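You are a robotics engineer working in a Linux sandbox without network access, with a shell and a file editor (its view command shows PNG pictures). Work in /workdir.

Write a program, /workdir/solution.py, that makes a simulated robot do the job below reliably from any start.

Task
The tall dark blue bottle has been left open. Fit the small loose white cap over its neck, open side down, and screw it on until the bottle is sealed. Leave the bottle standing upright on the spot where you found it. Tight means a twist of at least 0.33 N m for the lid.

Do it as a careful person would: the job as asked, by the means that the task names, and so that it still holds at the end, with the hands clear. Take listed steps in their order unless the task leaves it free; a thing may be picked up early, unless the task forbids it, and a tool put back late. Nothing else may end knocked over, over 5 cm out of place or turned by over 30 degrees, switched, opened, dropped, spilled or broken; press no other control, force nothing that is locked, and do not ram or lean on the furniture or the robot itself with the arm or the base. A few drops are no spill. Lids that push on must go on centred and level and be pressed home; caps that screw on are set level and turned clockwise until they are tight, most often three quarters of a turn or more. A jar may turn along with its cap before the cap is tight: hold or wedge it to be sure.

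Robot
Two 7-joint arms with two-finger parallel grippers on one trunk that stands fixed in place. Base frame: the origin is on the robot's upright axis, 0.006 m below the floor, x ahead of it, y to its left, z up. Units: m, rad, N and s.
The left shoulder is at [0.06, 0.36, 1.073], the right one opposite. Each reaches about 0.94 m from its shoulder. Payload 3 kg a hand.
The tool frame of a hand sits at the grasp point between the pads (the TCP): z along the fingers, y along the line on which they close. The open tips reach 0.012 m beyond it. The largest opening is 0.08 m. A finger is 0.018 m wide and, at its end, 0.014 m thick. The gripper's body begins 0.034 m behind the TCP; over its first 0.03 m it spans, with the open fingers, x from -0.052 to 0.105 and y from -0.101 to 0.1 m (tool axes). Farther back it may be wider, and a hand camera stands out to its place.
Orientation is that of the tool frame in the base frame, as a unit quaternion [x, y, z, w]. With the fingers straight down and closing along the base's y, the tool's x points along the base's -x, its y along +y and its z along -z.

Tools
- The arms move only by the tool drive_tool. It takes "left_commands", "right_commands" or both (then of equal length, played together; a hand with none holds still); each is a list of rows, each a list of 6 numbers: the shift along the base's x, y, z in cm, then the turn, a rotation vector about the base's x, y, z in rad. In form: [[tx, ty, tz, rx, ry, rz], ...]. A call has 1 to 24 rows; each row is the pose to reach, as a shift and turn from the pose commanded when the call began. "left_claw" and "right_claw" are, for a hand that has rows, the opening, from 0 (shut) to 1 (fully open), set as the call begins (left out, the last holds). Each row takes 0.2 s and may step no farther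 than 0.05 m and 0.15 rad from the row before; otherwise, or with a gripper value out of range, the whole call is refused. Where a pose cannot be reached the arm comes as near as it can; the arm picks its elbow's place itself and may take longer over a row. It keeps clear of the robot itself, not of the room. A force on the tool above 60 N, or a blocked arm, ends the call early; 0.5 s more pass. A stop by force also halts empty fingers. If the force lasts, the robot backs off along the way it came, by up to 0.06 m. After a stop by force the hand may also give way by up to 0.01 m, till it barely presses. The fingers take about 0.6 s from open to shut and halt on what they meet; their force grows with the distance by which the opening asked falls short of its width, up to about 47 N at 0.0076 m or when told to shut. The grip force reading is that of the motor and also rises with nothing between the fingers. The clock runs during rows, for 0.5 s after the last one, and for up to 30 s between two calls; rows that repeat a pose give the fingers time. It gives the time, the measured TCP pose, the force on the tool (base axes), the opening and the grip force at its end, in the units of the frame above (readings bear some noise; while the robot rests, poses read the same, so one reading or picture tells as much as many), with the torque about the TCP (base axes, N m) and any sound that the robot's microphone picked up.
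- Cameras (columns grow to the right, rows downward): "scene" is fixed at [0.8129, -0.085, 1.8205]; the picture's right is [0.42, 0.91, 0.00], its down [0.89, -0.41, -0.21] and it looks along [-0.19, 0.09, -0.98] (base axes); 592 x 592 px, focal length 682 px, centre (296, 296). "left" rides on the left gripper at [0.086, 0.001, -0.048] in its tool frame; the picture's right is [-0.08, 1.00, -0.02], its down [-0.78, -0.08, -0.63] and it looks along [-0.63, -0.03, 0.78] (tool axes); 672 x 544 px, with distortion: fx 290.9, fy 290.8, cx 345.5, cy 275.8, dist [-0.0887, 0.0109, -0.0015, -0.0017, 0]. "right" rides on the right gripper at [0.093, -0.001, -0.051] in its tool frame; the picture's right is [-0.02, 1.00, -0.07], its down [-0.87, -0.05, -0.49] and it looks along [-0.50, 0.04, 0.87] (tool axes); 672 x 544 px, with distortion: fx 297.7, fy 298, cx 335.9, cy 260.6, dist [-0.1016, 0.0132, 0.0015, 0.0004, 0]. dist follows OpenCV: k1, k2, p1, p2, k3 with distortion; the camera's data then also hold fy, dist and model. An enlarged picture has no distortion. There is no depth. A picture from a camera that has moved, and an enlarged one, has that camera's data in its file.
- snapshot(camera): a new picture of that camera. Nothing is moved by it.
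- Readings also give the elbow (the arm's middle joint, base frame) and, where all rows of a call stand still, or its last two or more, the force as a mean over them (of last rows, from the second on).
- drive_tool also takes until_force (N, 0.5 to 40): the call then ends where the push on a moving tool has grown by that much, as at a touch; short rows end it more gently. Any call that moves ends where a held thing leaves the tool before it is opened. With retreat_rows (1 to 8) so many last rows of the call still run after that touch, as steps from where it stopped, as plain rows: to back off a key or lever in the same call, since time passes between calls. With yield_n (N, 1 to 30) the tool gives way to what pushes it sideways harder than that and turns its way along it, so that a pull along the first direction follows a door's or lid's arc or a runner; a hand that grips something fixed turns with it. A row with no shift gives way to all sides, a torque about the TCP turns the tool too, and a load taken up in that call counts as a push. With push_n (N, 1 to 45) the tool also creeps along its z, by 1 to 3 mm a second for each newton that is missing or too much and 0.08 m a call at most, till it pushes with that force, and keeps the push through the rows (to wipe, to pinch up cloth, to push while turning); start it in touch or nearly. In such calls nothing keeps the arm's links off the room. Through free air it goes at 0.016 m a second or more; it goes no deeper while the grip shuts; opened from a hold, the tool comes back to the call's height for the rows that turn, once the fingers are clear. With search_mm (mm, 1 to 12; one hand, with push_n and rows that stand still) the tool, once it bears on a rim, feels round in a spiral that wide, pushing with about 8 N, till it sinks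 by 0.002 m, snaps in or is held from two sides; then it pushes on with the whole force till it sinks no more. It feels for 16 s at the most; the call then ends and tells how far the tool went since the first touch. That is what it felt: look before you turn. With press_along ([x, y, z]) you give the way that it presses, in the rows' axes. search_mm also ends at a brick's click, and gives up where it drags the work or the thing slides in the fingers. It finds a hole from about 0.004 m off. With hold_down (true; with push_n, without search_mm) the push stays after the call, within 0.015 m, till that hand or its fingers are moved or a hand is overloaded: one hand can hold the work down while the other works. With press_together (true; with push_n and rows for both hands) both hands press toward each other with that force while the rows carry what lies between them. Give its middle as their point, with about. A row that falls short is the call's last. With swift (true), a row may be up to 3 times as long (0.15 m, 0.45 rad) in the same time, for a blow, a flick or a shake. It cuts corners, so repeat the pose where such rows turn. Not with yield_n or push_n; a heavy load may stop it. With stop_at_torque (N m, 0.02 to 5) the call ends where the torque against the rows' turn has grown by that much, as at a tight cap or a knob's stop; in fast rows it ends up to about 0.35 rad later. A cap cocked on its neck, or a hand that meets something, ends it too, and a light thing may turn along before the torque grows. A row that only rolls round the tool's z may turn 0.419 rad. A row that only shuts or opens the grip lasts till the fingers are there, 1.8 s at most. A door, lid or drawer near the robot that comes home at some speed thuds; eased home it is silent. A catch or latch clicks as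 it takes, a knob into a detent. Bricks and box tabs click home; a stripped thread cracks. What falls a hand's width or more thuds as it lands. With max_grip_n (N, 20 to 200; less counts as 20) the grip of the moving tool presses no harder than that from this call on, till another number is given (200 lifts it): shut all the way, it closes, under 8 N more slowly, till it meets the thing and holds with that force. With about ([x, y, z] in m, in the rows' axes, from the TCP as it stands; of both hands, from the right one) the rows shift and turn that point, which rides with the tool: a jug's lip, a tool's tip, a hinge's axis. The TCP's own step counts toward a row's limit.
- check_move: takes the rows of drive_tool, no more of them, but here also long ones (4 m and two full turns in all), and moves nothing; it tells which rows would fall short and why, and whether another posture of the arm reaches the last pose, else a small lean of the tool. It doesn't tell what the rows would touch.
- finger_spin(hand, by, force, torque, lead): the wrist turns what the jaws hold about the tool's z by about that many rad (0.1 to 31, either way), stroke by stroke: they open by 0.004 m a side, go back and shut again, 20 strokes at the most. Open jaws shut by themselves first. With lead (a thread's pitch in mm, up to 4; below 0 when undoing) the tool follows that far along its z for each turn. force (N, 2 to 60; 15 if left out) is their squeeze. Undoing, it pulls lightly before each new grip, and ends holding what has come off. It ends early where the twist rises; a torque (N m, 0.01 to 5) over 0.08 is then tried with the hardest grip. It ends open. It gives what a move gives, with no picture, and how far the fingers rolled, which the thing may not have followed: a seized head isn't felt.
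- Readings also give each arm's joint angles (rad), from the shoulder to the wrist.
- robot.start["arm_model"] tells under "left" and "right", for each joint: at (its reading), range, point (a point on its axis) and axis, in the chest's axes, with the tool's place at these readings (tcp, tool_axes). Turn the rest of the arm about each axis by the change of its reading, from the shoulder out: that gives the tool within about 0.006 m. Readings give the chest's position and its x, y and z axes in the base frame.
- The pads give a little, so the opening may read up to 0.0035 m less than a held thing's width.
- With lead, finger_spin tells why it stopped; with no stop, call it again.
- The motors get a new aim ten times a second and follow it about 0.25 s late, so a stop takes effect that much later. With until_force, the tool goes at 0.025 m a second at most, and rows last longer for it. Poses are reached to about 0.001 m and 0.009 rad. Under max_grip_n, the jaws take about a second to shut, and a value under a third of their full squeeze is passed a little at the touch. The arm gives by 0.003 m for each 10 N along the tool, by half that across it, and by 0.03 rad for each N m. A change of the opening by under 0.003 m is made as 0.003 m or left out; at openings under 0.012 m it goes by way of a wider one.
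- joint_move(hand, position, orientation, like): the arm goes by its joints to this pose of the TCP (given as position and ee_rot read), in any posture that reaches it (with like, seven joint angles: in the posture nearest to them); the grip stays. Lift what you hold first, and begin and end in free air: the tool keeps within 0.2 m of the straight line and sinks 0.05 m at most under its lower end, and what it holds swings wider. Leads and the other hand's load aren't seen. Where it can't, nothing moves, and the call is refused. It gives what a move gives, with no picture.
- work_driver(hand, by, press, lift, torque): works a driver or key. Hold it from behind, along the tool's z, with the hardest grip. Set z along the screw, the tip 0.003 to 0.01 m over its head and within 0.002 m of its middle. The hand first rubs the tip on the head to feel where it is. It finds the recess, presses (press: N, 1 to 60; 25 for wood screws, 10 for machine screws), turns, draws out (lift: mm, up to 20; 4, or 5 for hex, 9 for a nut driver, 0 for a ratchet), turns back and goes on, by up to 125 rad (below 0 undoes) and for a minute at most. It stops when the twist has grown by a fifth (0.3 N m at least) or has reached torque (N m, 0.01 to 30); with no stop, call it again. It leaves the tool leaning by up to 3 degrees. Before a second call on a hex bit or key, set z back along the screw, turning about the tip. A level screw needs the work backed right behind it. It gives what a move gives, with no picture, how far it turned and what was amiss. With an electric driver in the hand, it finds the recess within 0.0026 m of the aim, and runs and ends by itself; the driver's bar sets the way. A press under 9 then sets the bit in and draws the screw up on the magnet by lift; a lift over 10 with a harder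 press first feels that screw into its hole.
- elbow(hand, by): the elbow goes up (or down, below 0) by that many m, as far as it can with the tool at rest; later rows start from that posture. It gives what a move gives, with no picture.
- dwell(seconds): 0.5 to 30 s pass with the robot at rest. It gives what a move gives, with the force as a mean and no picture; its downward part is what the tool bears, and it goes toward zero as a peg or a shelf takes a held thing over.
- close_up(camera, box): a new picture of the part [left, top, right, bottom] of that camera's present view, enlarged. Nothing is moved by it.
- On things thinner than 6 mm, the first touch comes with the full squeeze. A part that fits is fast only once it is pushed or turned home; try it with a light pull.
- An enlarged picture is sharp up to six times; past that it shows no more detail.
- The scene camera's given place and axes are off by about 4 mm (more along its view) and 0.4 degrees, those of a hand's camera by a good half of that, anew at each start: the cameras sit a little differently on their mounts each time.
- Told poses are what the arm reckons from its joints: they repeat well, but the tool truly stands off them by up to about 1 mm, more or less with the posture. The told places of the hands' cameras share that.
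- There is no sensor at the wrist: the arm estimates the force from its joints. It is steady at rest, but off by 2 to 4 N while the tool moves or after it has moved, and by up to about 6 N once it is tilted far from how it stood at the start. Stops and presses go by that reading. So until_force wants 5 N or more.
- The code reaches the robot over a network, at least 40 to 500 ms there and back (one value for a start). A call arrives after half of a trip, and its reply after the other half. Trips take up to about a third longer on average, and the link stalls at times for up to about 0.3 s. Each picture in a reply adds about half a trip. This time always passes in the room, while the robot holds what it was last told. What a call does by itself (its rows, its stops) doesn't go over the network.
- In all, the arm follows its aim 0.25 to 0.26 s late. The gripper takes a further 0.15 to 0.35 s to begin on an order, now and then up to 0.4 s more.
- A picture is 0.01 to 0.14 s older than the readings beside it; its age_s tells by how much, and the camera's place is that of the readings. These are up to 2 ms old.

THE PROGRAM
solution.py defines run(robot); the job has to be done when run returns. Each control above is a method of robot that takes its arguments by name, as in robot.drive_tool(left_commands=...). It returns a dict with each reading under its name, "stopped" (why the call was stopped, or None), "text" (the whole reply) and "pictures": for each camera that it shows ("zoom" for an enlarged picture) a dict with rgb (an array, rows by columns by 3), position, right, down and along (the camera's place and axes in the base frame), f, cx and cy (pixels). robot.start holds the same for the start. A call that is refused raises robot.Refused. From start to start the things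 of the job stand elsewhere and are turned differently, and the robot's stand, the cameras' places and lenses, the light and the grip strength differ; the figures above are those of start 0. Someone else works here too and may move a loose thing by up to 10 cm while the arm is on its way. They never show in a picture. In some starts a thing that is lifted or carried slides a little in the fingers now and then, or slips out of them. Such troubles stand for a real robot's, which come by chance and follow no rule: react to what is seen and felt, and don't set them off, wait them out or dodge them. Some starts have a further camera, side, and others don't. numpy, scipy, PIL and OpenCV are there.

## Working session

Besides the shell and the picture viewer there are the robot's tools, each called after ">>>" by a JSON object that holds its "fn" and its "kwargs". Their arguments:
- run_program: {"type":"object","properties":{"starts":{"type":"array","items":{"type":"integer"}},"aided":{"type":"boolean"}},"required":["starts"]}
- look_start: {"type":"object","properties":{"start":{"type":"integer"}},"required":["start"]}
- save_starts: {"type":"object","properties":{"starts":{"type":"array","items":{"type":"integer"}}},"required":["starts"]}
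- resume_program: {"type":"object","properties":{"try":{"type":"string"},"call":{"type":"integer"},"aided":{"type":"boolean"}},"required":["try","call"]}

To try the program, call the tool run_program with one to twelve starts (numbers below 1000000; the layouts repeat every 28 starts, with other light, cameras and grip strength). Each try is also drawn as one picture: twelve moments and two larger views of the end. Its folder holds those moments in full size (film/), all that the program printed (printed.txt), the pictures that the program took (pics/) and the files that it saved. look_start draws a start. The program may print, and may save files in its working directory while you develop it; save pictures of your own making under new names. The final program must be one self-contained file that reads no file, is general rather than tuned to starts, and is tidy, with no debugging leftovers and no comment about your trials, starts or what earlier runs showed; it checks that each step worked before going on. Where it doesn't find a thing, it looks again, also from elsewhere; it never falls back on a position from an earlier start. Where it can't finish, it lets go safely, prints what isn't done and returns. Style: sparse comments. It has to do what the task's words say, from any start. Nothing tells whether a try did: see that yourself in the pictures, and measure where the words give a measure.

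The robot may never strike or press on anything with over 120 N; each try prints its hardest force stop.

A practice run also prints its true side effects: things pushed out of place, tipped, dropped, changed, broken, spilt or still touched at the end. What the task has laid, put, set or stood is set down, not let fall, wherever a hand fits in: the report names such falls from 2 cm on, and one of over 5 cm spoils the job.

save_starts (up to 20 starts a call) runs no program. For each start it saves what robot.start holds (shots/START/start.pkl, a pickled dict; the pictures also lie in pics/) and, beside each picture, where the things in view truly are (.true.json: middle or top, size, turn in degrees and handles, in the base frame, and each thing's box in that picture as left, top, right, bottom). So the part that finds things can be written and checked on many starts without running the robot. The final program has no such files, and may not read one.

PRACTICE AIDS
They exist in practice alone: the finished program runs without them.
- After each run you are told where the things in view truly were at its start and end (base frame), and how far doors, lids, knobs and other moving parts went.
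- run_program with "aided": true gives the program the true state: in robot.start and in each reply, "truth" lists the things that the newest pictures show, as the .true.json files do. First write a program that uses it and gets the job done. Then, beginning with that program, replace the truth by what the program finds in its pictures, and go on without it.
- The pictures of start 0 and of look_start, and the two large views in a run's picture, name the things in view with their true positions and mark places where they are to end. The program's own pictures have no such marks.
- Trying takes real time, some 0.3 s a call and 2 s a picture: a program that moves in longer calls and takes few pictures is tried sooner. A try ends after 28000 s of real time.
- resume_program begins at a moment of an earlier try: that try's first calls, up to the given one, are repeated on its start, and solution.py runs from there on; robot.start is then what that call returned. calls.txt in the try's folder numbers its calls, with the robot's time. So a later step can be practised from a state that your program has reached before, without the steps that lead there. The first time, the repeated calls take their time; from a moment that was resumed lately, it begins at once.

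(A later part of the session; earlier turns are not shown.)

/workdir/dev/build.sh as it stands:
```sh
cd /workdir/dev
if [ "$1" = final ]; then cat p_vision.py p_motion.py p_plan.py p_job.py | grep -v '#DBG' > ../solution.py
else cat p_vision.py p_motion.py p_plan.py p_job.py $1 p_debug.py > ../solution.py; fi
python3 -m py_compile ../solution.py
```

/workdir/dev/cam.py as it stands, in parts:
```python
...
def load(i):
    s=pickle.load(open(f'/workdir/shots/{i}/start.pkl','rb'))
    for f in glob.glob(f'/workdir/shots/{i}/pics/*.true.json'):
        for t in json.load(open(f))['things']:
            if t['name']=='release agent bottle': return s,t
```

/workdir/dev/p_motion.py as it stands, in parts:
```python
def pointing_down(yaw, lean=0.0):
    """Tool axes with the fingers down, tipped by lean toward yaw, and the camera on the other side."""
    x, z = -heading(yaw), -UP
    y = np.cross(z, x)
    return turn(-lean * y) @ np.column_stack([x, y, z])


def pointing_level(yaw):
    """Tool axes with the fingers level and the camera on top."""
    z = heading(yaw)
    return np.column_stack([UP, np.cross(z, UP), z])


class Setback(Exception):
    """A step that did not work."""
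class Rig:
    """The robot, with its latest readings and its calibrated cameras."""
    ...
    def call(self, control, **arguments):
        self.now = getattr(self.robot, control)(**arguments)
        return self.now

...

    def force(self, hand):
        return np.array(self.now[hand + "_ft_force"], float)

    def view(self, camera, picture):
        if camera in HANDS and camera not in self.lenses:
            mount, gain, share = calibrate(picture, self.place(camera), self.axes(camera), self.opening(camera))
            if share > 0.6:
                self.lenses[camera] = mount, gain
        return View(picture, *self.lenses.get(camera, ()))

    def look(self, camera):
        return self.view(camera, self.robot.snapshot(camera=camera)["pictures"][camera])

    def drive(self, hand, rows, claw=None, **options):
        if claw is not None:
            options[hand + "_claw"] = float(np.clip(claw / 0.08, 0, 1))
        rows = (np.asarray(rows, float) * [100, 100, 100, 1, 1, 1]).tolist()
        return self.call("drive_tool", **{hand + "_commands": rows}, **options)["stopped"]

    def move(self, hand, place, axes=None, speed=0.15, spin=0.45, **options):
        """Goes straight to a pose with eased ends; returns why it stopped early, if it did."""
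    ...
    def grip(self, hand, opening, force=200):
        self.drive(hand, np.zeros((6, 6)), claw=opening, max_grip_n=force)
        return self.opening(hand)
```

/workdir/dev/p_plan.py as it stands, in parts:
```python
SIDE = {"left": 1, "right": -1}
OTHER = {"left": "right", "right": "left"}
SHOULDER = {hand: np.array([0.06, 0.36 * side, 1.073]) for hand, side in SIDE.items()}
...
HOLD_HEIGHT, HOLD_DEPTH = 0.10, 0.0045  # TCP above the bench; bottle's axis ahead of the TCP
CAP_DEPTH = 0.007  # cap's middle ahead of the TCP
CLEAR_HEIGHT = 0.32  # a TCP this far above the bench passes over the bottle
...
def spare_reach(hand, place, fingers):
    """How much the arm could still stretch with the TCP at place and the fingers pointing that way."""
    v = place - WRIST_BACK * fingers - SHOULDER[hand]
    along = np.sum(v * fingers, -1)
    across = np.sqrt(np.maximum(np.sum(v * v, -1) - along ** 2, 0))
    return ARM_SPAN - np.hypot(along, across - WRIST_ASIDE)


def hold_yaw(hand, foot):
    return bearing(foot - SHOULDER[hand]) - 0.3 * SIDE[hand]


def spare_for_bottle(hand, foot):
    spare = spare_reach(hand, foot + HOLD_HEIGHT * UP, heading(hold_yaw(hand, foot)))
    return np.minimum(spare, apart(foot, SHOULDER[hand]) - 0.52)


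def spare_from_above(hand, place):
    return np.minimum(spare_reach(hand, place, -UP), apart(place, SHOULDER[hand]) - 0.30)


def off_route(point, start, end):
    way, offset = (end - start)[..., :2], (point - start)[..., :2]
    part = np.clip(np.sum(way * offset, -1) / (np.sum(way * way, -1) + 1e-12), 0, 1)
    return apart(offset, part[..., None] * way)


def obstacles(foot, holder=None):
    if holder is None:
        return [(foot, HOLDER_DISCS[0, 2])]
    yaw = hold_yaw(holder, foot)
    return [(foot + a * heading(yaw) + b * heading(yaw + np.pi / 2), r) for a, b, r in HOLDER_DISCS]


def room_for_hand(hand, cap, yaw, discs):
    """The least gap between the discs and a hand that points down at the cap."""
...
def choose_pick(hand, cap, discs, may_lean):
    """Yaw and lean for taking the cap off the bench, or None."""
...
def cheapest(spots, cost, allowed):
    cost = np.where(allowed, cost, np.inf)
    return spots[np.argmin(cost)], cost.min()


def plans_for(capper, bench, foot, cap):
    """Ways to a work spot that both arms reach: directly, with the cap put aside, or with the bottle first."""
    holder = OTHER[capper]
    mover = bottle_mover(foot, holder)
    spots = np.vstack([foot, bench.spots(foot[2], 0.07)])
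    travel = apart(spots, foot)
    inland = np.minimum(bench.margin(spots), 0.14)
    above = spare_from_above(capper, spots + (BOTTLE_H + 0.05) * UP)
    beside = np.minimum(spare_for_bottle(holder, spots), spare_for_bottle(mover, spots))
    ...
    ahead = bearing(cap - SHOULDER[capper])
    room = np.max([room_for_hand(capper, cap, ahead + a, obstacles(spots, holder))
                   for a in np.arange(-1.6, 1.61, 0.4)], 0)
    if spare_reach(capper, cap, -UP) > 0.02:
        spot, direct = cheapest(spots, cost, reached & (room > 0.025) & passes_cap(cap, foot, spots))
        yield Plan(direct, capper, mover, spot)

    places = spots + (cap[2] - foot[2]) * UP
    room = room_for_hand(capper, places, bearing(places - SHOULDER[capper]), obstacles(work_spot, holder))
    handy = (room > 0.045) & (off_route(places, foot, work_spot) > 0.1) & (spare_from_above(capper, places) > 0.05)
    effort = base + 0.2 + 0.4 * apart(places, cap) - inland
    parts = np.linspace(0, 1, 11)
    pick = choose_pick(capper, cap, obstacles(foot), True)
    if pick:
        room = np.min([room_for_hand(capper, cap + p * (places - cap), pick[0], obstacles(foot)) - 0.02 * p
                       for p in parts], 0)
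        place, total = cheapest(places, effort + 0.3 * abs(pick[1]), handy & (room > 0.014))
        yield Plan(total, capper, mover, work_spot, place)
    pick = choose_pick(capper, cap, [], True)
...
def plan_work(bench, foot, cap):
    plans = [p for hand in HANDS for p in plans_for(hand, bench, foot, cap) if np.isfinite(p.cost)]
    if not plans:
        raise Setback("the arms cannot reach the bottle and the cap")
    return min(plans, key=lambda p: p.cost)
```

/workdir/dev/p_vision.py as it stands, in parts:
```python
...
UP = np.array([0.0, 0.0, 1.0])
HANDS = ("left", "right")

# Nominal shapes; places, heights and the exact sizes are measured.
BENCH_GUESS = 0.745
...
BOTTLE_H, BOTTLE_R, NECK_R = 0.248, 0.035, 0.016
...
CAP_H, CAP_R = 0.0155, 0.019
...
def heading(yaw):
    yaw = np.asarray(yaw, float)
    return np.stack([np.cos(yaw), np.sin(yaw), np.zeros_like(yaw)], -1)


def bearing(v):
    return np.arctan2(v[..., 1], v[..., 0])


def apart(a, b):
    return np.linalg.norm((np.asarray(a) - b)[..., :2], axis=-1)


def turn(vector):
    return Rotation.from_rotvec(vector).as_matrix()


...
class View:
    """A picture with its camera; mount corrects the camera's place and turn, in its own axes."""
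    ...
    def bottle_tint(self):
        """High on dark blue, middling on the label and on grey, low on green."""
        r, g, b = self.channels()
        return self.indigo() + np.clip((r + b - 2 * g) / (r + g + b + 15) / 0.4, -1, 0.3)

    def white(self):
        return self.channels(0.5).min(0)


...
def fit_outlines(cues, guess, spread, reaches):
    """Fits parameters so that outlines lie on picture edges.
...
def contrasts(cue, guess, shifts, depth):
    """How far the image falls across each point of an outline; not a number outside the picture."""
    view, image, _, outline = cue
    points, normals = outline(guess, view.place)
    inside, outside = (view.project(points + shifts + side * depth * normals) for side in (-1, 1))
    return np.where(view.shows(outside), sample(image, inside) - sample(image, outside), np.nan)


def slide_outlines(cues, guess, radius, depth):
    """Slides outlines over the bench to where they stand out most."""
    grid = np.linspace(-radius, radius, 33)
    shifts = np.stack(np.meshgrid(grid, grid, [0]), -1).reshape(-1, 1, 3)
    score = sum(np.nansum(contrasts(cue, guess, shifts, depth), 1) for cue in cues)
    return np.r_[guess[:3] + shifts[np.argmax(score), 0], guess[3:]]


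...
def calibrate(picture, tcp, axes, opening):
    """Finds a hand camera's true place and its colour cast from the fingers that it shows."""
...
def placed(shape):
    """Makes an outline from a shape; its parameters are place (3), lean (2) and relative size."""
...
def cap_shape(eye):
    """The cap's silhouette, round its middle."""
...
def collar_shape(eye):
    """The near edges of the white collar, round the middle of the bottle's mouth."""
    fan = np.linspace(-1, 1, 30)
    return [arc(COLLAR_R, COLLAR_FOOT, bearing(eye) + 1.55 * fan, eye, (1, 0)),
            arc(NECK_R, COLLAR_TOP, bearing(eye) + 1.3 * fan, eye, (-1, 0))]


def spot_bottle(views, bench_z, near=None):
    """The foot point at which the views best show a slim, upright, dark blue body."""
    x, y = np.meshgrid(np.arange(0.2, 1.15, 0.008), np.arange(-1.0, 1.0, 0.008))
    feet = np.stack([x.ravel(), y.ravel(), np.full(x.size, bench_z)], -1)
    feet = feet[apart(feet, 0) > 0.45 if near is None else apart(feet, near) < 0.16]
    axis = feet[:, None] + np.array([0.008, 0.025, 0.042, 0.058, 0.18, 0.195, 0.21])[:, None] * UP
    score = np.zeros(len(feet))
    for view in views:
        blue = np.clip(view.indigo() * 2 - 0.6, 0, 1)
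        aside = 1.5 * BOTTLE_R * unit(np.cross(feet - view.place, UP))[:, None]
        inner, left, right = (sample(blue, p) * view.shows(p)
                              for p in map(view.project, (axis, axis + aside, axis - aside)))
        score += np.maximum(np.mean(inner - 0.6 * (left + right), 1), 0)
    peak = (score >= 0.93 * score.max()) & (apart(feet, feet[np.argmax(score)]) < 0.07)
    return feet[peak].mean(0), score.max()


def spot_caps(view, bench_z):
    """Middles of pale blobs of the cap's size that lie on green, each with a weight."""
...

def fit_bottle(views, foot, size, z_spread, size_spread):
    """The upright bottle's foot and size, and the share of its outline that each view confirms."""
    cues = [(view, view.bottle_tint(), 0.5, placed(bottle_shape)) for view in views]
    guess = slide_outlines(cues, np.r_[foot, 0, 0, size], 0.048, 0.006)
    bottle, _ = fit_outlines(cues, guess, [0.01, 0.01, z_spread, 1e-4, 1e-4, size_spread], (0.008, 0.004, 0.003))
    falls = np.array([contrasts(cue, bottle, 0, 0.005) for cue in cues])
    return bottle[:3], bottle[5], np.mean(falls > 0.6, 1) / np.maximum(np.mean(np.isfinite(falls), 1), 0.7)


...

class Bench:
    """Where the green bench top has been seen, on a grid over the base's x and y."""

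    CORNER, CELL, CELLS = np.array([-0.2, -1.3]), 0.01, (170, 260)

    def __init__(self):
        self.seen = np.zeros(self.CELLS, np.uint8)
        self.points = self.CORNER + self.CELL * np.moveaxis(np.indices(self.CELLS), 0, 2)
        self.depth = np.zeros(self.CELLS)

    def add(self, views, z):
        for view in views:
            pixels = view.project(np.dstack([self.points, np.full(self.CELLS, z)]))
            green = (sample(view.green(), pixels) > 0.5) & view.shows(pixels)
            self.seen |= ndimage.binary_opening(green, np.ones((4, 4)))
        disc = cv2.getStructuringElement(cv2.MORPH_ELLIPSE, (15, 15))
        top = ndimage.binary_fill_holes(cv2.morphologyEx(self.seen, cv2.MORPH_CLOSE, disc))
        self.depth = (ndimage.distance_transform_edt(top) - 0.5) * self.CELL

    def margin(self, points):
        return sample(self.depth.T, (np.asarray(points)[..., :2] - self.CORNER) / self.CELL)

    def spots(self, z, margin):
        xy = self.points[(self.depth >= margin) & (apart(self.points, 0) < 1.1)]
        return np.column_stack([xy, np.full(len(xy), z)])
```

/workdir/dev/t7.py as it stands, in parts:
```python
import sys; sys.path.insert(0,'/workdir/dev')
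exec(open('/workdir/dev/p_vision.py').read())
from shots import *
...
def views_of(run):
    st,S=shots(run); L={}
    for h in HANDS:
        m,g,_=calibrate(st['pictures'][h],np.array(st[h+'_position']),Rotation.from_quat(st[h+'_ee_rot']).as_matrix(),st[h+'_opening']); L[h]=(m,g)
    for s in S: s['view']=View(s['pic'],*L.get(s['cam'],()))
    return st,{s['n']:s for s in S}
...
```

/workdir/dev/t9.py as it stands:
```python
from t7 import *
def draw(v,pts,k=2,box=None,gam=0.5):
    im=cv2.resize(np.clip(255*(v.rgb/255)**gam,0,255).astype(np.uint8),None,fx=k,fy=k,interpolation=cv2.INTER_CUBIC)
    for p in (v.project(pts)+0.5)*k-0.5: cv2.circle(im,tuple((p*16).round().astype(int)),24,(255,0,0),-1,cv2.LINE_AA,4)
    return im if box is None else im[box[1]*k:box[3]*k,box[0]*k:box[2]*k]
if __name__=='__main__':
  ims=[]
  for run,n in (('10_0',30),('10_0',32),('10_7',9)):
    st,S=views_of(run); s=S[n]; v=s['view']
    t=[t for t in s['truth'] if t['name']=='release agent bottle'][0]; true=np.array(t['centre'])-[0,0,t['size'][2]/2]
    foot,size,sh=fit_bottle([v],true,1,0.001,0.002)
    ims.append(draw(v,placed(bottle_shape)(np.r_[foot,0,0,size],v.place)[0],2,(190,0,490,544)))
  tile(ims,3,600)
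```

View /workdir/dev/a.png

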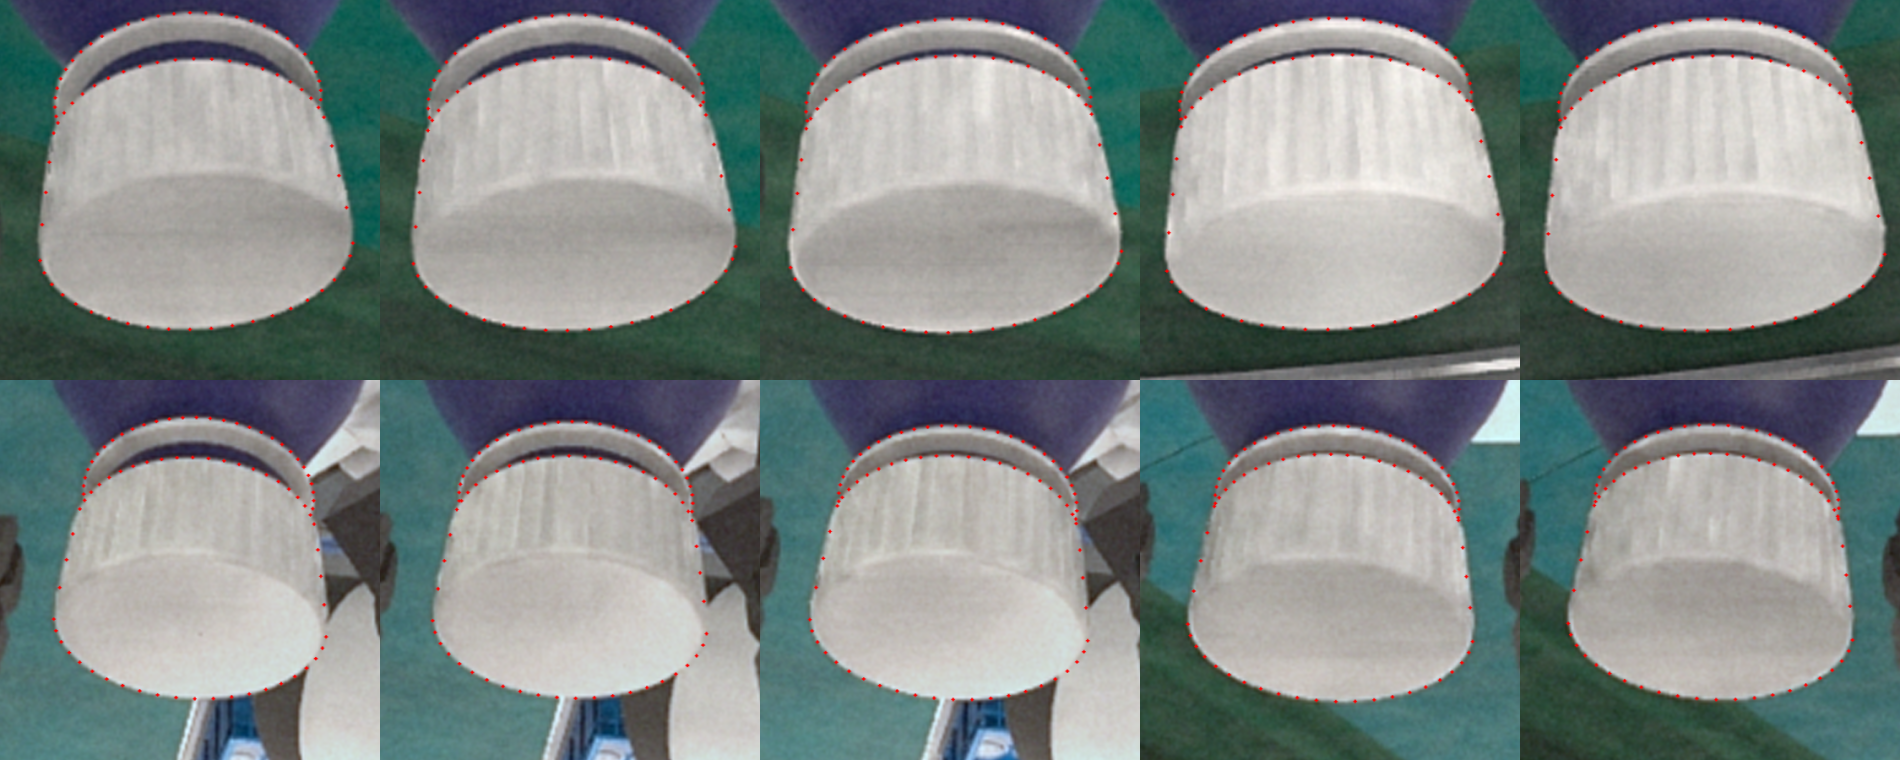

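```bash
cd /workdir && cp dev/p_job.py dev/old_job.txt && python3 - <<'E'
p='dev/p_vision.py'; s=open(p).read()
a=s.index('def fit_bottle'); b=s.index('class Bench')
s=s[:a]+'''def fit_bottle(views, foot, z_spread=0.001):
    """The upright bottle's foot, and the largest share of its outline that a view confirms."""
    cues = [(view, view.bottle_tint(), 0.5, placed(bottle_shape)) for view in views]
    guess = slide_outlines(cues, np.r_[foot, 0, 0, 1], 0.048, 0.006)
    bottle, _ = fit_outlines(cues, guess, [0.01, 0.01, z_spread, FIXED, FIXED, 0.003], (0.008, 0.004, 0.003))
    falls = np.array([contrasts(cue, bottle, 0, 0.005) for cue in cues])
    return bottle[:3], np.max(np.mean(falls > 0.6, 1) / np.maximum(np.mean(np.isfinite(falls), 1), 0.7))


def fit_white(views, shape, guess, spread, reaches):
    """Fits a white part; returns its parameters and the largest share of its outline that a view confirms."""
    cues = [(view, np.sqrt(view.white() + 20), 1.2, placed(shape)) for view in views]
    part, shares = fit_outlines(cues, guess, spread, reaches)
    return part, shares.max()


def shows_cap_on(view, foot):
    cue = (view, np.log(view.white() + 20), 0.5, placed(cap_shape))
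    cap = slide_outlines([cue], np.r_[foot + (BOTTLE_H - 0.004) * UP, 0, 0, 1], 0.012, 0.008)
    return np.mean(contrasts(cue, cap, 0, 0.008) > 0.5) > 0.65


def loose_caps(views, bench_z):
    """The place where most views see the cap on the bench, how sure that is, and the names of those views."""
    blobs = [(middle, weight, name) for name, view in views.items() for middle, weight in spot_caps(view, bench_z)]
    groups = [[blob for blob in blobs if apart(blob[0], middle) < 0.03] for middle, _, _ in blobs]
    if not groups:
        return None, 0.0, ()
    middles, weights, names = zip(*max(groups, key=lambda group: sum(blob[1] for blob in group)))
    return np.mean(middles, 0), sum(weights), names


'''+s[b:]
s=s.replace('''def spot_bottle(''','''def capped_shape(eye):
    """The cap and the collar as one patch of white, round the middle of the bottle's mouth."""
    middle = (CAP_H / 2 - 0.011) * UP
    return [(points + middle, normals) for points, normals in cap_shape(eye - middle)[1:]] + collar_shape(eye)[:1]


def spot_bottle(''')
s=s.replace('''HANDS = ("left", "right")
''','''HANDS = ("left", "right")
FIXED = 1e-5  # the spread of a parameter that a fit must not change
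''')
s=s.replace("def spot_bottle(views, bench_z, near=None):","def spot_bottle(views, bench_z):").replace("feet[apart(feet, 0) > 0.45 if near is None else apart(feet, near) < 0.16]","feet[apart(feet, 0) > 0.45]")
open(p,'w').write(s)
E
cat > dev/t11.py <<'E'
from t9 import *
from cam import load
def sc(view,foot):
    cue = (view, np.log(view.white() + 20), 0.5, placed(cap_shape))
    cap = slide_outlines([cue], np.r_[foot + (BOTTLE_H - 0.004) * UP, 0, 0, 1], 0.012, 0.008)
    return round(float(np.mean(contrasts(cue, cap, 0, 0.008) > 0.5)),2)
for i in list(range(39))+[41]:
    st,t=load(i); V={}
    for n,p in st['pictures'].items():
        L=calibrate(p,np.array(st[n+'_position']),Rotation.from_quat(st[n+'_ee_rot']).as_matrix(),st[n+'_opening'])[:2] if n in HANDS else ()
        V[n]=View(p,*L)
    true=np.array(t['centre'])-[0,0,t['size'][2]/2]
    c,w,names=loose_caps(V,true[2])
    others=[(n,m[:2].round(2).tolist(),round(float(w),2)) for n,v in V.items() for m,w in spot_caps(v,true[2]) if apart(m,c)>0.03]
    print(i,[sc(v,true) for v in V.values()],round(w,2),others)
for run in ('10_0','10_7'):
    st,S=views_of(run)
    for n in list(S)[-3:]:
        s=S[n]; t=[t for t in s['truth'] if t['name']=='release agent bottle'][0]; true=np.array(t['centre'])-[0,0,t['size'][2]/2]
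        print(run,s['cam'],sc(s['view'],true),t['size'])
E
cd dev && python3 t11.py
```

```text
0 [0.66, 0.3, 0.16] 3.0 []
1 [0.6, 0.24, 0.46] 3.0 []
2 [0.4, 0.14, 0.44, 0.18] 3.84 []
3 [0.34, 0.18, 0.48] 2.0 []
4 [0.92, 0.04, 0.26] 2.93 []
5 [0.84, 0.2, 0.1] 3.0 []
6 [0.46, 0.36, 0.14] 2.96 []
7 [0.18, 0.18, 0.34] 2.79 []
8 [0.64, 0.54, 0.48] 3.0 []
9 [0.42, 0.3, 0.16, 0.0] 3.37 []
10 [0.4, 0.32, 0.08, 0.08] 3.72 []
11 [0.7, 0.24, 0.16] 3.0 []
12 [0.72, 0.2, 0.5, 0.06] 3.4 [('scene', [0.81, 0.01], 0.3)]
13 [0.72, 0.18, 0.0] 2.48 []
14 [0.48, 0.34, 0.16] 3.0 []
15 [0.66, 0.52, 0.2] 3.0 []
16 [0.6, 0.16, 0.2] 2.88 []
17 [0.78, 0.42, 0.52] 2.94 []
18 [0.7, 0.16, 0.1] 3.0 []
19 [0.6, 0.5, 0.2] 3.0 []
20 [0.42, 0.38, 0.26, 0.0] 3.82 []
21 [0.64, 0.0, 0.18] 3.0 []
22 [0.56, 0.28, 0.0] 3.0 []
23 [0.64, 0.0, 0.24] 3.0 []
24 [0.68, 0.46, 0.34] 2.99 []
25 [0.68, 0.14, 0.22] 2.97 []
26 [0.46, 0.22, 0.3] 3.0 []
27 [0.44, 0.14, 0.0] 2.93 []
28 [0.46, 0.28, 0.46, 0.14] 4.0 []
29 [0.48, 0.34, 0.34] 2.85 []
30 [0.48, 0.46, 0.24] 2.95 []
31 [0.54, 0.16, 0.18] 2.99 []
32 [0.68, 0.34, 0.22] 3.0 []
33 [0.72, 0.48, 0.36] 3.0 []
34 [0.74, 0.32, 0.24] 3.0 []
35 [0.84, 0.3, 0.4] 3.0 []
36 [0.66, 0.18, 0.12] 3.0 []
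37 [0.44, 0.48, 0.54, 0.14] 2.78 []
38 [0.48, 0.12, 0.14, 0.36] 3.0 []
41 [0.72, 0.16, 0.14] 2.97 [('scene', [0.72, -0.56], 0.32)]
10_0 scene 1.0 [0.07, 0.07, 0.248]
10_0 right 1.0 [0.07, 0.07, 0.248]
10_0 left 1.0 [0.07, 0.07, 0.248]
10_7 scene 1.0 [0.07, 0.07, 0.248]
10_7 right 1.0 [0.07, 0.07, 0.248]
10_7 left 1.0 [0.07, 0.07, 0.248]
```

```bash
cd /workdir/dev && sed -i 's/0.008) > 0.5)),2)/0.008) > 0.95)),2)/' t11.py && python3 t11.py | cut -d']' -f1 | tr '\n' ';'
```

```text
0 [0.36, 0.18, 0.12;1 [0.36, 0.08, 0.3;2 [0.34, 0.1, 0.14, 0.14;3 [0.3, 0.02, 0.12;4 [0.64, 0.0, 0.24;5 [0.64, 0.12, 0.04;6 [0.28, 0.3, 0.0;7 [0.1, 0.14, 0.16;8 [0.52, 0.5, 0.3;9 [0.38, 0.18, 0.06, 0.0;10 [0.34, 0.2, 0.0, 0.02;11 [0.34, 0.08, 0.0;12 [0.36, 0.06, 0.16, 0.0;13 [0.36, 0.1, 0.0;14 [0.4, 0.18, 0.1;15 [0.4, 0.42, 0.12;16 [0.38, 0.12, 0.02;17 [0.44, 0.14, 0.24;18 [0.54, 0.08, 0.06;19 [0.36, 0.02, 0.12;20 [0.38, 0.14, 0.2, 0.0;21 [0.42, 0.0, 0.0;22 [0.38, 0.16, 0.0;23 [0.36, 0.0, 0.08;24 [0.38, 0.42, 0.0;25 [0.42, 0.12, 0.18;26 [0.3, 0.12, 0.24;27 [0.36, 0.12, 0.0;28 [0.36, 0.2, 0.22, 0.12;29 [0.38, 0.04, 0.24;30 [0.38, 0.36, 0.12;31 [0.44, 0.12, 0.0;32 [0.44, 0.08, 0.14;33 [0.36, 0.18, 0.12;34 [0.38, 0.28, 0.12;35 [0.52, 0.28, 0.14;36 [0.5, 0.12, 0.1;37 [0.3, 0.28, 0.16, 0.02;38 [0.38, 0.12, 0.1, 0.14;41 [0.42, 0.12, 0.12;10_0 scene 1.0 [0.07, 0.07, 0.248;10_0 right 1.0 [0.07, 0.07, 0.248;10_0 left 1.0 [0.07, 0.07, 0.248;10_7 scene 0.68 [0.07, 0.07, 0.248;10_7 right 1.0 [0.07, 0.07, 0.248;10_7 left 1.0 [0.07, 0.07, 0.248;
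```

```bash
cd /workdir && sed -i 's/return np.mean(contrasts(cue, cap, 0, 0.008) > 0.5) > 0.65/return np.mean(contrasts(cue, cap, 0, 0.008) > 0.95) > 0.7/' dev/p_vision.py && python3 - <<'E'
p='/workdir/dev/p_plan.py'; s=open(p).read()
s=s.replace('''def plans_for(''','''def handy_for_cap(hand, places, discs):
    room = room_for_hand(hand, places, bearing(places - SHOULDER[hand]), discs)
    return (room > 0.045) & (spare_from_above(hand, places) > 0.05)


def spot_for_cap(hand, bench, foot, discs):
    """A free place on the bench where this hand can lay the cap."""
    spots = bench.spots(foot[2] + CAP_H / 2, 0.04)
    cost = 0.3 * apart(spots, foot) - np.minimum(bench.margin(spots), 0.14)
    spot, least = cheapest(spots, cost, handy_for_cap(hand, spots, discs))
    if not np.isfinite(least):
        raise Setback("there is no place to lay the cap")
    return spot


def plans_for(''')
s=s.replace('''    room = room_for_hand(capper, places, bearing(places - SHOULDER[capper]), obstacles(work_spot, holder))
    handy = (room > 0.045) & (off_route(places, foot, work_spot) > 0.1) & (spare_from_above(capper, places) > 0.05)
''','''    handy = handy_for_cap(capper, places, obstacles(work_spot, holder)) & (off_route(places, foot, work_spot) > 0.1)
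''')
s=s.replace('''def spare_from_above(''','''def nearest_hold_yaw(hand, foot, wanted):
    yaws = hold_yaw(hand, foot) + np.linspace(-0.25, 0.25, 51)
    spare = spare_reach(hand, foot + HOLD_HEIGHT * UP, heading(yaws))
    return min(yaws[spare >= min(0.015, spare.max())], key=lambda yaw: abs(yaw - wanted))


def spare_from_above(''')
open(p,'w').write(s)
p='/workdir/dev/p_motion.py'; s=open(p).read()
s=s.replace('''    def force(self, hand):
        return np.array(self.now[hand + "_ft_force"], float)
''','''    def twist(self, hand):
        return self.now[hand + "_wrist_torque"][2]
''')
s=s.replace('''    def drive(''','''    def look_round(self):
        if self.now is self.robot.start:
            return {camera: self.view(camera, picture) for camera, picture in self.now["pictures"].items()}
        return {camera: self.look(camera) for camera in self.robot.start["pictures"]}

    def drive(''')
open(p,'w').write(s)
E
cat > dev/p_job.py <<'E'


POSTURE_DOWN = [0.2, -0.2, 0.1, 2.0, 0.0, 1.35, 0.3]
POSTURE_LEVEL = [-0.9, 0.8, 1.2, 2.2, 2.4, 0.7, -0.4]
WIDE, AROUND_CAP = 0.08, 0.056
LIGHT_GRIP, CARRY_GRIP, HARD_GRIP = 20, 45, 200
SEATED, SCREWED_DOWN, LEVEL = 0.0065, 0.0108, 0.06  # how deep the cap sits on the neck, and how it may lean
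TWIST_AIM, TWIST_LEAST = 0.62, 0.46  # 0.33 N m is asked for, and the arms read a twist to about 0.1 N m
ROUNDS = 14


class Job:
    def __init__(self, robot):
        self.rig = Rig(robot)
        self.bench = Bench()
        self.bench_z = self.foot = self.cap = self.mouth = self.home = None
        self.bottle_turn = 0.0
        self.cap_size = 1.0
        self.on_neck = self.sealed = False
        self.holds = dict.fromkeys(HANDS)

    # Moving

    def is_level(self, hand):
        return self.rig.axes(hand)[2, 2] > -0.5

    def go(self, hand, place, axes=None, **options):
        for _ in range(2):
            stopped = self.rig.move(hand, place, axes, **options)
            miss = np.linalg.norm(self.rig.place(hand) - place)
            if stopped or miss < 0.0016:
                break
        if stopped or miss > 0.008:
            raise Setback(f"the {hand} hand did not get there: {stopped or 'out of reach'}")

    def rest(self, hand, level, swing=0.0):
        """Takes an empty hand up and back to where it overlooks the bench."""
        rig, shoulder = self.rig, SHOULDER[hand]
        toward = rig.robot.start[hand + "_position"] if self.foot is None else self.foot
        yaw = bearing(toward - shoulder) + swing
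        out = heading(yaw + 0.15 * SIDE[hand])
        poses = {False: (shoulder + 0.46 * out + 0.11 * UP, pointing_down(yaw)),
                 True: (shoulder + 0.56 * out + 0.10 * UP, pointing_level(yaw - 0.3 * SIDE[hand]))}
        rig.move(hand, *poses[self.is_level(hand)])
        if level != self.is_level(hand):
            place, axes = poses[level]
            rig.call("joint_move", hand=hand, position=place.tolist(),
                     orientation=Rotation.from_matrix(axes).as_quat().tolist(),
                     like=POSTURE_LEVEL if level else POSTURE_DOWN)

    def overhead(self, hand, place, axes):
        """The point over place that clears the bottle, drawn in as far as the arm needs."""
        point = np.r_[place[:2], self.bench_z + CLEAR_HEIGHT]
        while spare_reach(hand, point, axes[:, 2]) < 0.012:
            point -= 0.003 * heading(bearing(point - SHOULDER[hand]))
        return point

    def rise(self, hand):
        rig = self.rig
        if self.bench_z is not None and rig.place(hand)[2] < self.bench_z + CLEAR_HEIGHT - 0.01:
            self.go(hand, rig.place(hand) + 0.025 * UP, speed=0.04)
            self.go(hand, self.overhead(hand, rig.place(hand), rig.axes(hand)), speed=0.1)

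    def in_the_way(self, hand):
        return obstacles(self.foot, OTHER[hand] if self.holds[OTHER[hand]] == "bottle" else None)

    # Looking

    def recognise(self, views):
        """Finds the bottle, the cap and the bench in views from afar; tells whether it did."""
        z, z_spread = (BENCH_GUESS, 0.012) if self.bench_z is None else (self.bench_z, 0.001)
        cap, certainty, names = loose_caps(views, z)
        if certainty > 0.7:
            names = HANDS if set(HANDS) <= set(names) else names
            cap = fit_white([views[name] for name in names], cap_shape, np.r_[cap, 0, 0, 1],
                            [0.01, 0.01, z_spread, FIXED, FIXED, 0.05], (0.012, 0.006, 0.003))[0][:3]
        if self.bench_z is None and certainty > 1.2:
            z, z_spread = cap[2] - CAP_H / 2, FIXED
        foot, share = fit_bottle(views.values(), spot_bottle(views.values(), z)[0], z_spread)
        print("recognise", foot, share, cap, certainty, names)  #DBG
        if share < 0.6:
            return False
        self.bench_z = foot[2] if self.bench_z is None else self.bench_z
        self.foot = np.r_[foot[:2], self.bench_z]
        self.bench.add([views[hand] for hand in HANDS], self.bench_z)
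        self.on_neck = self.sealed or (certainty < 1.2 and any(shows_cap_on(v, self.foot) for v in views.values()))
        self.cap = None if self.on_neck else cap
        return self.on_neck or certainty > 0.7

    def survey(self):
        if self.rig.now is self.rig.robot.start and self.recognise(self.rig.look_round()):
            self.stand_back()
            return
        for swing in (0.0, 0.3, -0.3, -0.6, 0.6):
            for hand in sorted(HANDS, key=lambda hand: -swing * SIDE[hand]):
                self.rest(hand, False, swing)
            if self.recognise(self.rig.look_round()):
                return
        raise Setback("the upright bottle and its cap were not both seen")

    def check_places(self):
        """Makes sure that no camera shows the bottle or the loose cap at a new place."""
        views = self.rig.look_round()
        if self.cap is not None:
            cap, certainty, _ = loose_caps(views, self.bench_z)
            print("check cap", cap, certainty, _)  #DBG
            if certainty > 0.9 and apart(cap, self.cap) > 0.03:
                raise Setback("the cap has been moved")
        if "bottle" not in self.holds.values():
            foot, share = fit_bottle(views.values(), spot_bottle(views.values(), self.bench_z)[0])
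            print("check bottle", foot, share)  #DBG
            if share > 0.7 and apart(foot, self.foot) > 0.02:
                raise Setback("the bottle has been moved")

    def sight_bottle(self, hand, allowed):
        """Refines the bottle's place from this hand's camera."""
        foot, share = fit_bottle([self.rig.look(hand)], self.foot)
        print("sight bottle", foot, share)  #DBG
        if share < 0.7 or apart(foot, self.foot) > allowed:
            raise Setback("the bottle is not where it was seen")
        self.foot = np.r_[foot[:2], self.bench_z]

    def sight_cap(self, hand, earlier=()):
        """Refines the place of the cap on the bench; returns the views that agree on it."""
        view = self.rig.look(hand)
        spread = [0.008, 0.008, 0.002, FIXED, FIXED, 0.01]
        cap, share = fit_white([view], cap_shape, np.r_[self.cap, 0, 0, self.cap_size], spread, (0.01, 0.004, 0.002))
        print("sight cap", cap, share)  #DBG
        if share < 0.55:
            raise Setback("the cap is not where it was seen")
        views = [*earlier, view] if apart(cap[:3], self.cap) < 0.002 else [view]
        if len(views) > 1:
            cap, _ = fit_white(views, cap_shape, np.r_[cap[:5], 1], spread, (0.002, 0.001))
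            self.cap_size, self.bench_z = cap[5], cap[2] - cap[5] * CAP_H / 2
            self.foot = np.r_[self.foot[:2], self.bench_z]
            print("  joint", cap, _)  #DBG
        self.cap = cap[:3]
        return views

    def sight_held_cap(self, hand, view):
        """The middle of the held cap's rim and the cap's axis."""
        fingers = self.rig.axes(hand)[:, 2]
        guess = np.r_[self.rig.place(hand) + CAP_DEPTH * fingers, np.cross(fingers, UP)[:2], self.cap_size]
        cap, share = fit_white([view], cap_shape, guess, [0.004] * 3 + [0.1, 0.1, FIXED], (0.007, 0.003, 0.001))
        print("held cap", (cap[:3] - self.rig.place(hand)) @ self.rig.axes(hand) * 1000, np.degrees(cap[3:5]), share)  #DBG
        if share < 0.5:
            raise Setback("the cap does not sit well in the fingers")
        axis = turn([cap[3], cap[4], 0]) @ UP
        return cap[:3] - CAP_H / 2 * axis, axis

    def sight_mouth(self, view, shape, reach):
        mouth, share = fit_white([view], shape, np.r_[self.mouth, 0, 0, 1],
                                 [reach, reach, 0.003, FIXED, FIXED, 0.004], (reach, reach / 2, 0.002, 0.001))
        print("mouth", mouth, share)  #DBG
        if share < 0.5:
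            raise Setback("the bottle's neck is not where it should be")
        self.mouth = mouth[:3]

    def sight_seat(self, hand):
        """The middle of the cap on the neck, how deep it sits and how far it leans."""
        view = self.rig.look(hand)
        cap, share = fit_white([view], cap_shape, np.r_[self.mouth + (CAP_H / 2 - 0.0105) * UP, 0, 0, self.cap_size],
                               [0.002, 0.002, 0.003, 0.05, 0.05, FIXED], (0.003, 0.0015, 0.001))
        if share < 0.5:
            raise Setback("the cap is not seen on the neck")
        mouth, _ = fit_white([view], lambda eye: collar_shape(eye)[:1], np.r_[cap[:2], self.mouth[2], 0, 0, 1],
                             [FIXED, FIXED, 0.003, FIXED, FIXED, FIXED], (0.002, 0.001))
        print("seat", cap, share, mouth[2], _, "depth", mouth[2] - cap[2] + CAP_H / 2)  #DBG
        return cap[:3], mouth[2] - cap[2] + CAP_H / 2, np.hypot(cap[3], cap[4])

    # The bottle

    def bottle_pose(self, foot, yaw, back=0.0, up=0.0):
        place = np.r_[foot[:2], self.bench_z + HOLD_HEIGHT + up] - (HOLD_DEPTH + back) * heading(yaw)
        return place, pointing_level(yaw)

    def clasp_bottle(self, hand, force):
        if abs(self.rig.grip(hand, 0, force) - 2 * BOTTLE_R) > 0.006:
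            raise Setback("the fingers missed the bottle")

    def take_bottle(self, hand):
        self.rest(hand, level=True)
        yaw = hold_yaw(hand, self.foot)
        for back, up, allowed in ((0.12, 0.17, 0.025), (0.10, 0.0, 0.015), (0.056, 0.0, 0.008)):
            self.go(hand, *self.bottle_pose(self.foot, yaw, back, up))
            self.sight_bottle(hand, allowed)
        self.holds[hand] = "bottle"
        self.go(hand, *self.bottle_pose(self.foot, yaw, 0.04), speed=0.04)
        self.go(hand, *self.bottle_pose(self.foot, yaw), speed=0.03)
        self.clasp_bottle(hand, CARRY_GRIP)
        if self.home is None:
            self.home = self.foot

    def stand_bottle(self, hand):
        rig = self.rig
        rig.move(hand, np.r_[rig.place(hand)[:2], self.bench_z + HOLD_HEIGHT - 0.002], speed=0.006, until_force=6)

    def carry_bottle(self, hand, spot, yaw):
        """Carries the bottle upright, just over the bench, and stands it on the spot."""
        rig = self.rig
        if self.cap is not None:
            self.check_places()
        before = bearing(rig.axes(hand)[:, 2])
        try:
            self.go(hand, rig.place(hand) + 0.008 * UP, speed=0.02)
            self.go(hand, *self.bottle_pose(spot, yaw, up=0.007), speed=0.045, spin=0.2)
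        finally:
            self.bottle_turn += bearing(rig.axes(hand)[:, 2]) - before
        self.stand_bottle(hand)
        self.foot = np.r_[spot[:2], self.bench_z]

    def leave_bottle(self, hand):
        rig = self.rig
        if rig.place(hand)[2] > self.bench_z + HOLD_HEIGHT + 0.003 and rig.opening(hand) > BOTTLE_R:
            self.stand_bottle(hand)
        rig.grip(hand, WIDE)
        rig.move(hand, rig.place(hand) - 0.08 * heading(bearing(rig.axes(hand)[:, 2])), speed=0.04)
        self.holds[hand] = None
        self.withdraw(hand)

    def withdraw(self, hand):
        rig = self.rig
        if rig.opening(hand) < WIDE - 0.003:
            rig.grip(hand, WIDE)
        if not self.is_level(hand):
            self.rise(hand)
        elif rig.place(hand)[2] < self.bench_z + BOTTLE_H:
            rig.move(hand, rig.place(hand) - 0.02 * rig.axes(hand)[:, 2] + 0.22 * UP)
        self.rest(hand, self.is_level(hand))

    # The cap

    def pinch_cap(self, hand, force=LIGHT_GRIP):
        if abs(self.rig.grip(hand, 0, force) - (2 * CAP_R - 0.0015)) > 0.004:
            raise Setback("the fingers missed the cap")

    def take_cap(self, hand, may_lean):
        rig = self.rig
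        pick = choose_pick(hand, self.cap, self.in_the_way(hand), may_lean)
        if pick is None:
            raise Setback("there is no room to take the cap")
        axes = pointing_down(*pick)
        if self.is_level(hand):
            self.rest(hand, level=False)
        self.go(hand, self.overhead(hand, self.cap, axes), axes)
        if "bottle" not in self.holds.values():
            self.check_places()
        self.sight_cap(hand)
        views = ()
        for height, speed, opening in ((0.11, 0.15, WIDE), (0.035, 0.1, WIDE), (0.0, 0.03, AROUND_CAP)):
            self.go(hand, self.cap - CAP_DEPTH * axes[:, 2] + height * UP, axes, speed=speed, claw=opening)
            views = self.sight_cap(hand, views)
        place = self.cap - CAP_DEPTH * axes[:, 2]
        if np.linalg.norm(place - rig.place(hand)) > 0.0012:
            self.go(hand, place, axes, speed=0.01)
        self.pinch_cap(hand)
        self.holds[hand] = "cap"

    def lay_cap(self, hand):
        """Lays the held cap on the bench: right below if it is low, or else at a free place."""
        rig = self.rig
        if rig.place(hand)[2] > self.bench_z + 0.03:
            spot = spot_for_cap(hand, self.bench, self.foot, self.in_the_way(hand))
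            axes = pointing_down(bearing(spot - SHOULDER[hand]))
            self.rise(hand)
            self.go(hand, self.overhead(hand, spot, axes), axes, speed=0.1)
            self.go(hand, spot + (CAP_DEPTH + 0.011) * UP, axes, speed=0.1)
        low = np.r_[rig.place(hand)[:2], self.bench_z + CAP_H / 2 + CAP_DEPTH - 0.004]
        rig.move(hand, low, speed=0.007, until_force=5)
        rig.grip(hand, WIDE)
        self.holds[hand] = None

    def shift_cap(self, hand, spot):
        rig = self.rig
        self.take_cap(hand, may_lean=True)
        self.go(hand, rig.place(hand) + 0.008 * UP, speed=0.03)
        self.go(hand, np.r_[spot[:2], rig.place(hand)[2]], speed=0.08)
        self.lay_cap(hand)

    def seat_cap(self, hand):
        """Lines the held cap up with the neck by sight and lowers it on."""
        rig = self.rig
        axes = pointing_down(bearing(self.mouth - SHOULDER[hand]))
        self.rise(hand)
        self.go(hand, self.mouth + 0.052 * UP, axes, speed=0.1)
        touching = False
        for attempt in range(14):
            view = rig.look(hand)
            rim, axis = self.sight_held_cap(hand, view)
            self.sight_mouth(view, collar_shape, 0.003 if attempt else 0.008)
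            mouth = self.mouth
            if touching:
                mouth = view.place + (mouth - view.place) * (rim - view.place)[2] / (mouth - view.place)[2]
            print("miss", (mouth - rim) * 1000, touching)  #DBG
            lean = np.cross(axis, UP)
            askew = np.linalg.norm(lean) > 0.035
            righting = turn(lean * askew)
            axes = righting @ axes
            target = mouth + righting @ (rig.place(hand) - rim)
            if touching:
                self.go(hand, rig.place(hand) + 0.002 * UP, speed=0.01)
            if touching or askew or attempt == 0 or apart(mouth, rim) > 0.0004:
                self.go(hand, target + (0.002 if touching else 0.005) * UP, axes, speed=0.04)
                if not touching and attempt < 3:
                    continue
            rig.move(hand, target - 0.014 * UP, speed=0.006, until_force=6)
            if rig.opening(hand) < CAP_R:
                raise Setback("the cap slipped out of the fingers")
            if attempt in (7, 11) and target[2] - rig.place(hand)[2] < SEATED:
                rig.drive(hand, np.zeros((3, 6)), push_n=8, search_mm=3)
            print("sunk", round(target[2] - rig.place(hand)[2], 4), attempt)  #DBG
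            if target[2] - rig.place(hand)[2] > SEATED:
                self.holds[hand], self.cap = None, None
                return
            touching = True
        raise Setback("the cap does not go over the neck")

    def unseat_cap(self, hand):
        """Backs a cap that sits wrongly off the thread and lifts it."""
        rig = self.rig
        rig.call("finger_spin", hand=hand, by=-7.0, force=LIGHT_GRIP, lead=-3.8, torque=1.5)
        self.pinch_cap(hand)
        if rig.move(hand, rig.place(hand) + 0.015 * UP, speed=0.01, until_force=12):
            raise Setback("the cap is stuck askew")
        self.holds[hand] = "cap"

    def regrasp(self, hand, place, roll):
        """Opens the fingers, rolls them back round the seated cap and looks at it."""
        self.rig.grip(hand, AROUND_CAP)
        self.go(hand, place, pointing_down(bearing(place - SHOULDER[hand]) + roll), spin=0.7)
        return self.sight_seat(hand)

    def stroke(self, hand, force, rows, steps, limit, **options):
        """Turns the cap clockwise in steps until both arms together read the limit; returns the twists."""
        rig = self.rig

        def twist():
            return (rig.twist(hand) - rig.twist(OTHER[hand])) / 2

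        idle, twists = twist(), []
        self.pinch_cap(hand, force)
        while len(twists) < steps and max(twists, default=0) < limit:
            stopped = rig.drive(hand, np.outer(rows, [0, 0, 0, 0, 0, -1]), **options)
            if stopped:
                raise Setback(f"the turn was stopped: {stopped}")
            twists.append(twist() - idle)
        print("NOTE stroke", force, np.round(twists, 2), "idle", round(idle, 2))  #DBG
        return twists

    def screw_cap(self, hand, cap):
        """Runs the cap down lightly and then tightens it; tells whether it went on level and all the way."""
        resists = False
        for count in range(12):
            cap, depth, lean = self.regrasp(hand, cap + CAP_DEPTH * UP, 0.3 if resists else 1.0)
            if depth < SEATED or lean > LEVEL:
                return False
            if not resists:
                twists = self.stroke(hand, LIGHT_GRIP, [0.125, 0.25, 0.375, 0.5, 0.5], 4, 0.28, push_n=5)
                resists = twists[-1] >= 0.28 or count >= 3
                cap[2] -= 0.0003 * len(twists)
                continue
            twists = self.stroke(hand, HARD_GRIP, [0.007, 0.015, 0.015, 0.015], 24, TWIST_AIM)
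            if twists[-1] >= TWIST_AIM or np.mean(twists[-8:]) >= TWIST_LEAST:
                self.rig.grip(hand, AROUND_CAP)
                _, depth, lean = self.sight_seat(hand)
                self.sealed = depth > SCREWED_DOWN and lean < LEVEL
                print("NOTE depth", round(depth * 1000, 1), "lean", round(np.degrees(lean), 1))  #DBG
                return self.sealed
            resists = False
        return False

    # The whole job

    def cap_bottle(self, hand):
        """Puts the cap on and tightens it while the other hand holds the bottle."""
        rig, holder = self.rig, OTHER[hand]
        self.mouth = np.r_[(rig.place(holder) + HOLD_DEPTH * rig.axes(holder)[:, 2])[:2], self.bench_z + BOTTLE_H]
        if self.on_neck:
            self.rest(hand, level=False)
            for height, reach in ((0.06, 0.008), (0.03, 0.004)):
                self.go(hand, self.mouth + height * UP, pointing_down(bearing(self.mouth - SHOULDER[hand])), speed=0.1)
                self.sight_mouth(rig.look(hand), capped_shape, reach)
            self.go(hand, self.mouth + 0.005 * UP, speed=0.03)
        else:
            self.take_cap(hand, may_lean=False)
        for _ in range(3):
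            if self.holds[hand]:
                self.seat_cap(hand)
            if self.screw_cap(hand, self.mouth + (CAP_H / 2 - 0.0095) * UP):
                self.withdraw(hand)
                return
            self.unseat_cap(hand)
        raise Setback("the cap does not run down the thread")

    def close_bottle(self):
        """One round of work: makes room if that is needed, or else caps the bottle."""
        plan = plan_work(self.bench, self.foot, self.cap)
        print(plan)  #DBG
        capper, mover, holder = plan.capper, plan.mover, OTHER[plan.capper]
        if plan.side_spot is not None:
            self.take_bottle(mover)
            self.carry_bottle(mover, plan.side_spot, hold_yaw(mover, plan.side_spot))
        elif plan.cap_spot is not None:
            self.shift_cap(capper, plan.cap_spot)
        else:
            if apart(plan.work_spot, self.foot) > 0:
                self.take_bottle(mover)
                self.carry_bottle(mover, plan.work_spot, hold_yaw(mover, plan.work_spot))
                if mover == holder:
                    self.rig.grip(holder, WIDE)
                else:
                    self.leave_bottle(mover)
            if not self.holds[holder]:
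                self.take_bottle(holder)
            self.clasp_bottle(holder, HARD_GRIP)
            self.cap_bottle(capper)

    def return_bottle(self):
        holder = next((hand for hand in HANDS if self.holds[hand]), None)
        mover = max(HANDS, key=lambda hand: (
            min(spare_for_bottle(hand, self.home), spare_for_bottle(hand, self.foot), 0.016), hand == holder))
        if mover != holder:
            self.stand_back()
            self.take_bottle(mover)
        as_found = bearing(self.rig.axes(mover)[:, 2]) - self.bottle_turn
        self.carry_bottle(mover, self.home, nearest_hold_yaw(mover, self.home, as_found))

    def stand_back(self):
        """Sets down whatever is held and takes both hands clear."""
        for hand in sorted(HANDS, key=self.is_level):
            if self.holds[hand] == "bottle":
                self.leave_bottle(hand)
                continue
            if self.holds[hand] == "cap" and self.rig.opening(hand) > 0.01:
                self.lay_cap(hand)
            self.holds[hand] = None
            self.withdraw(hand)

    def advance(self):
        """Looks at how things stand and does the next part of the job; tells whether it was done already."""
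        self.survey()
        if self.sealed and apart(self.foot, self.home) < 0.015:
            return True
        if not self.sealed:
            self.close_bottle()
        if self.sealed and apart(self.foot, self.home) > 0.004:
            self.return_bottle()
        return False

    def attempt(self, step):
        try:
            return step() is not False
        except (Setback, self.rig.robot.Refused) as setback:
            print("Setback:", setback)
            self.rig.look_round()  #DBG
            return False


def run(robot):
    job = Job(robot)
    for _ in range(ROUNDS):
        if job.attempt(job.advance):
            print("Done: the cap is tight and the bottle stands where it was found.")
            return
        if not any(job.attempt(job.stand_back) for _ in range(4)):
            break
    print("Not done:", "the bottle is not back on its spot." if job.sealed else "the bottle is not sealed.")
E
sh dev/build.sh
```

```text
(no output)
```

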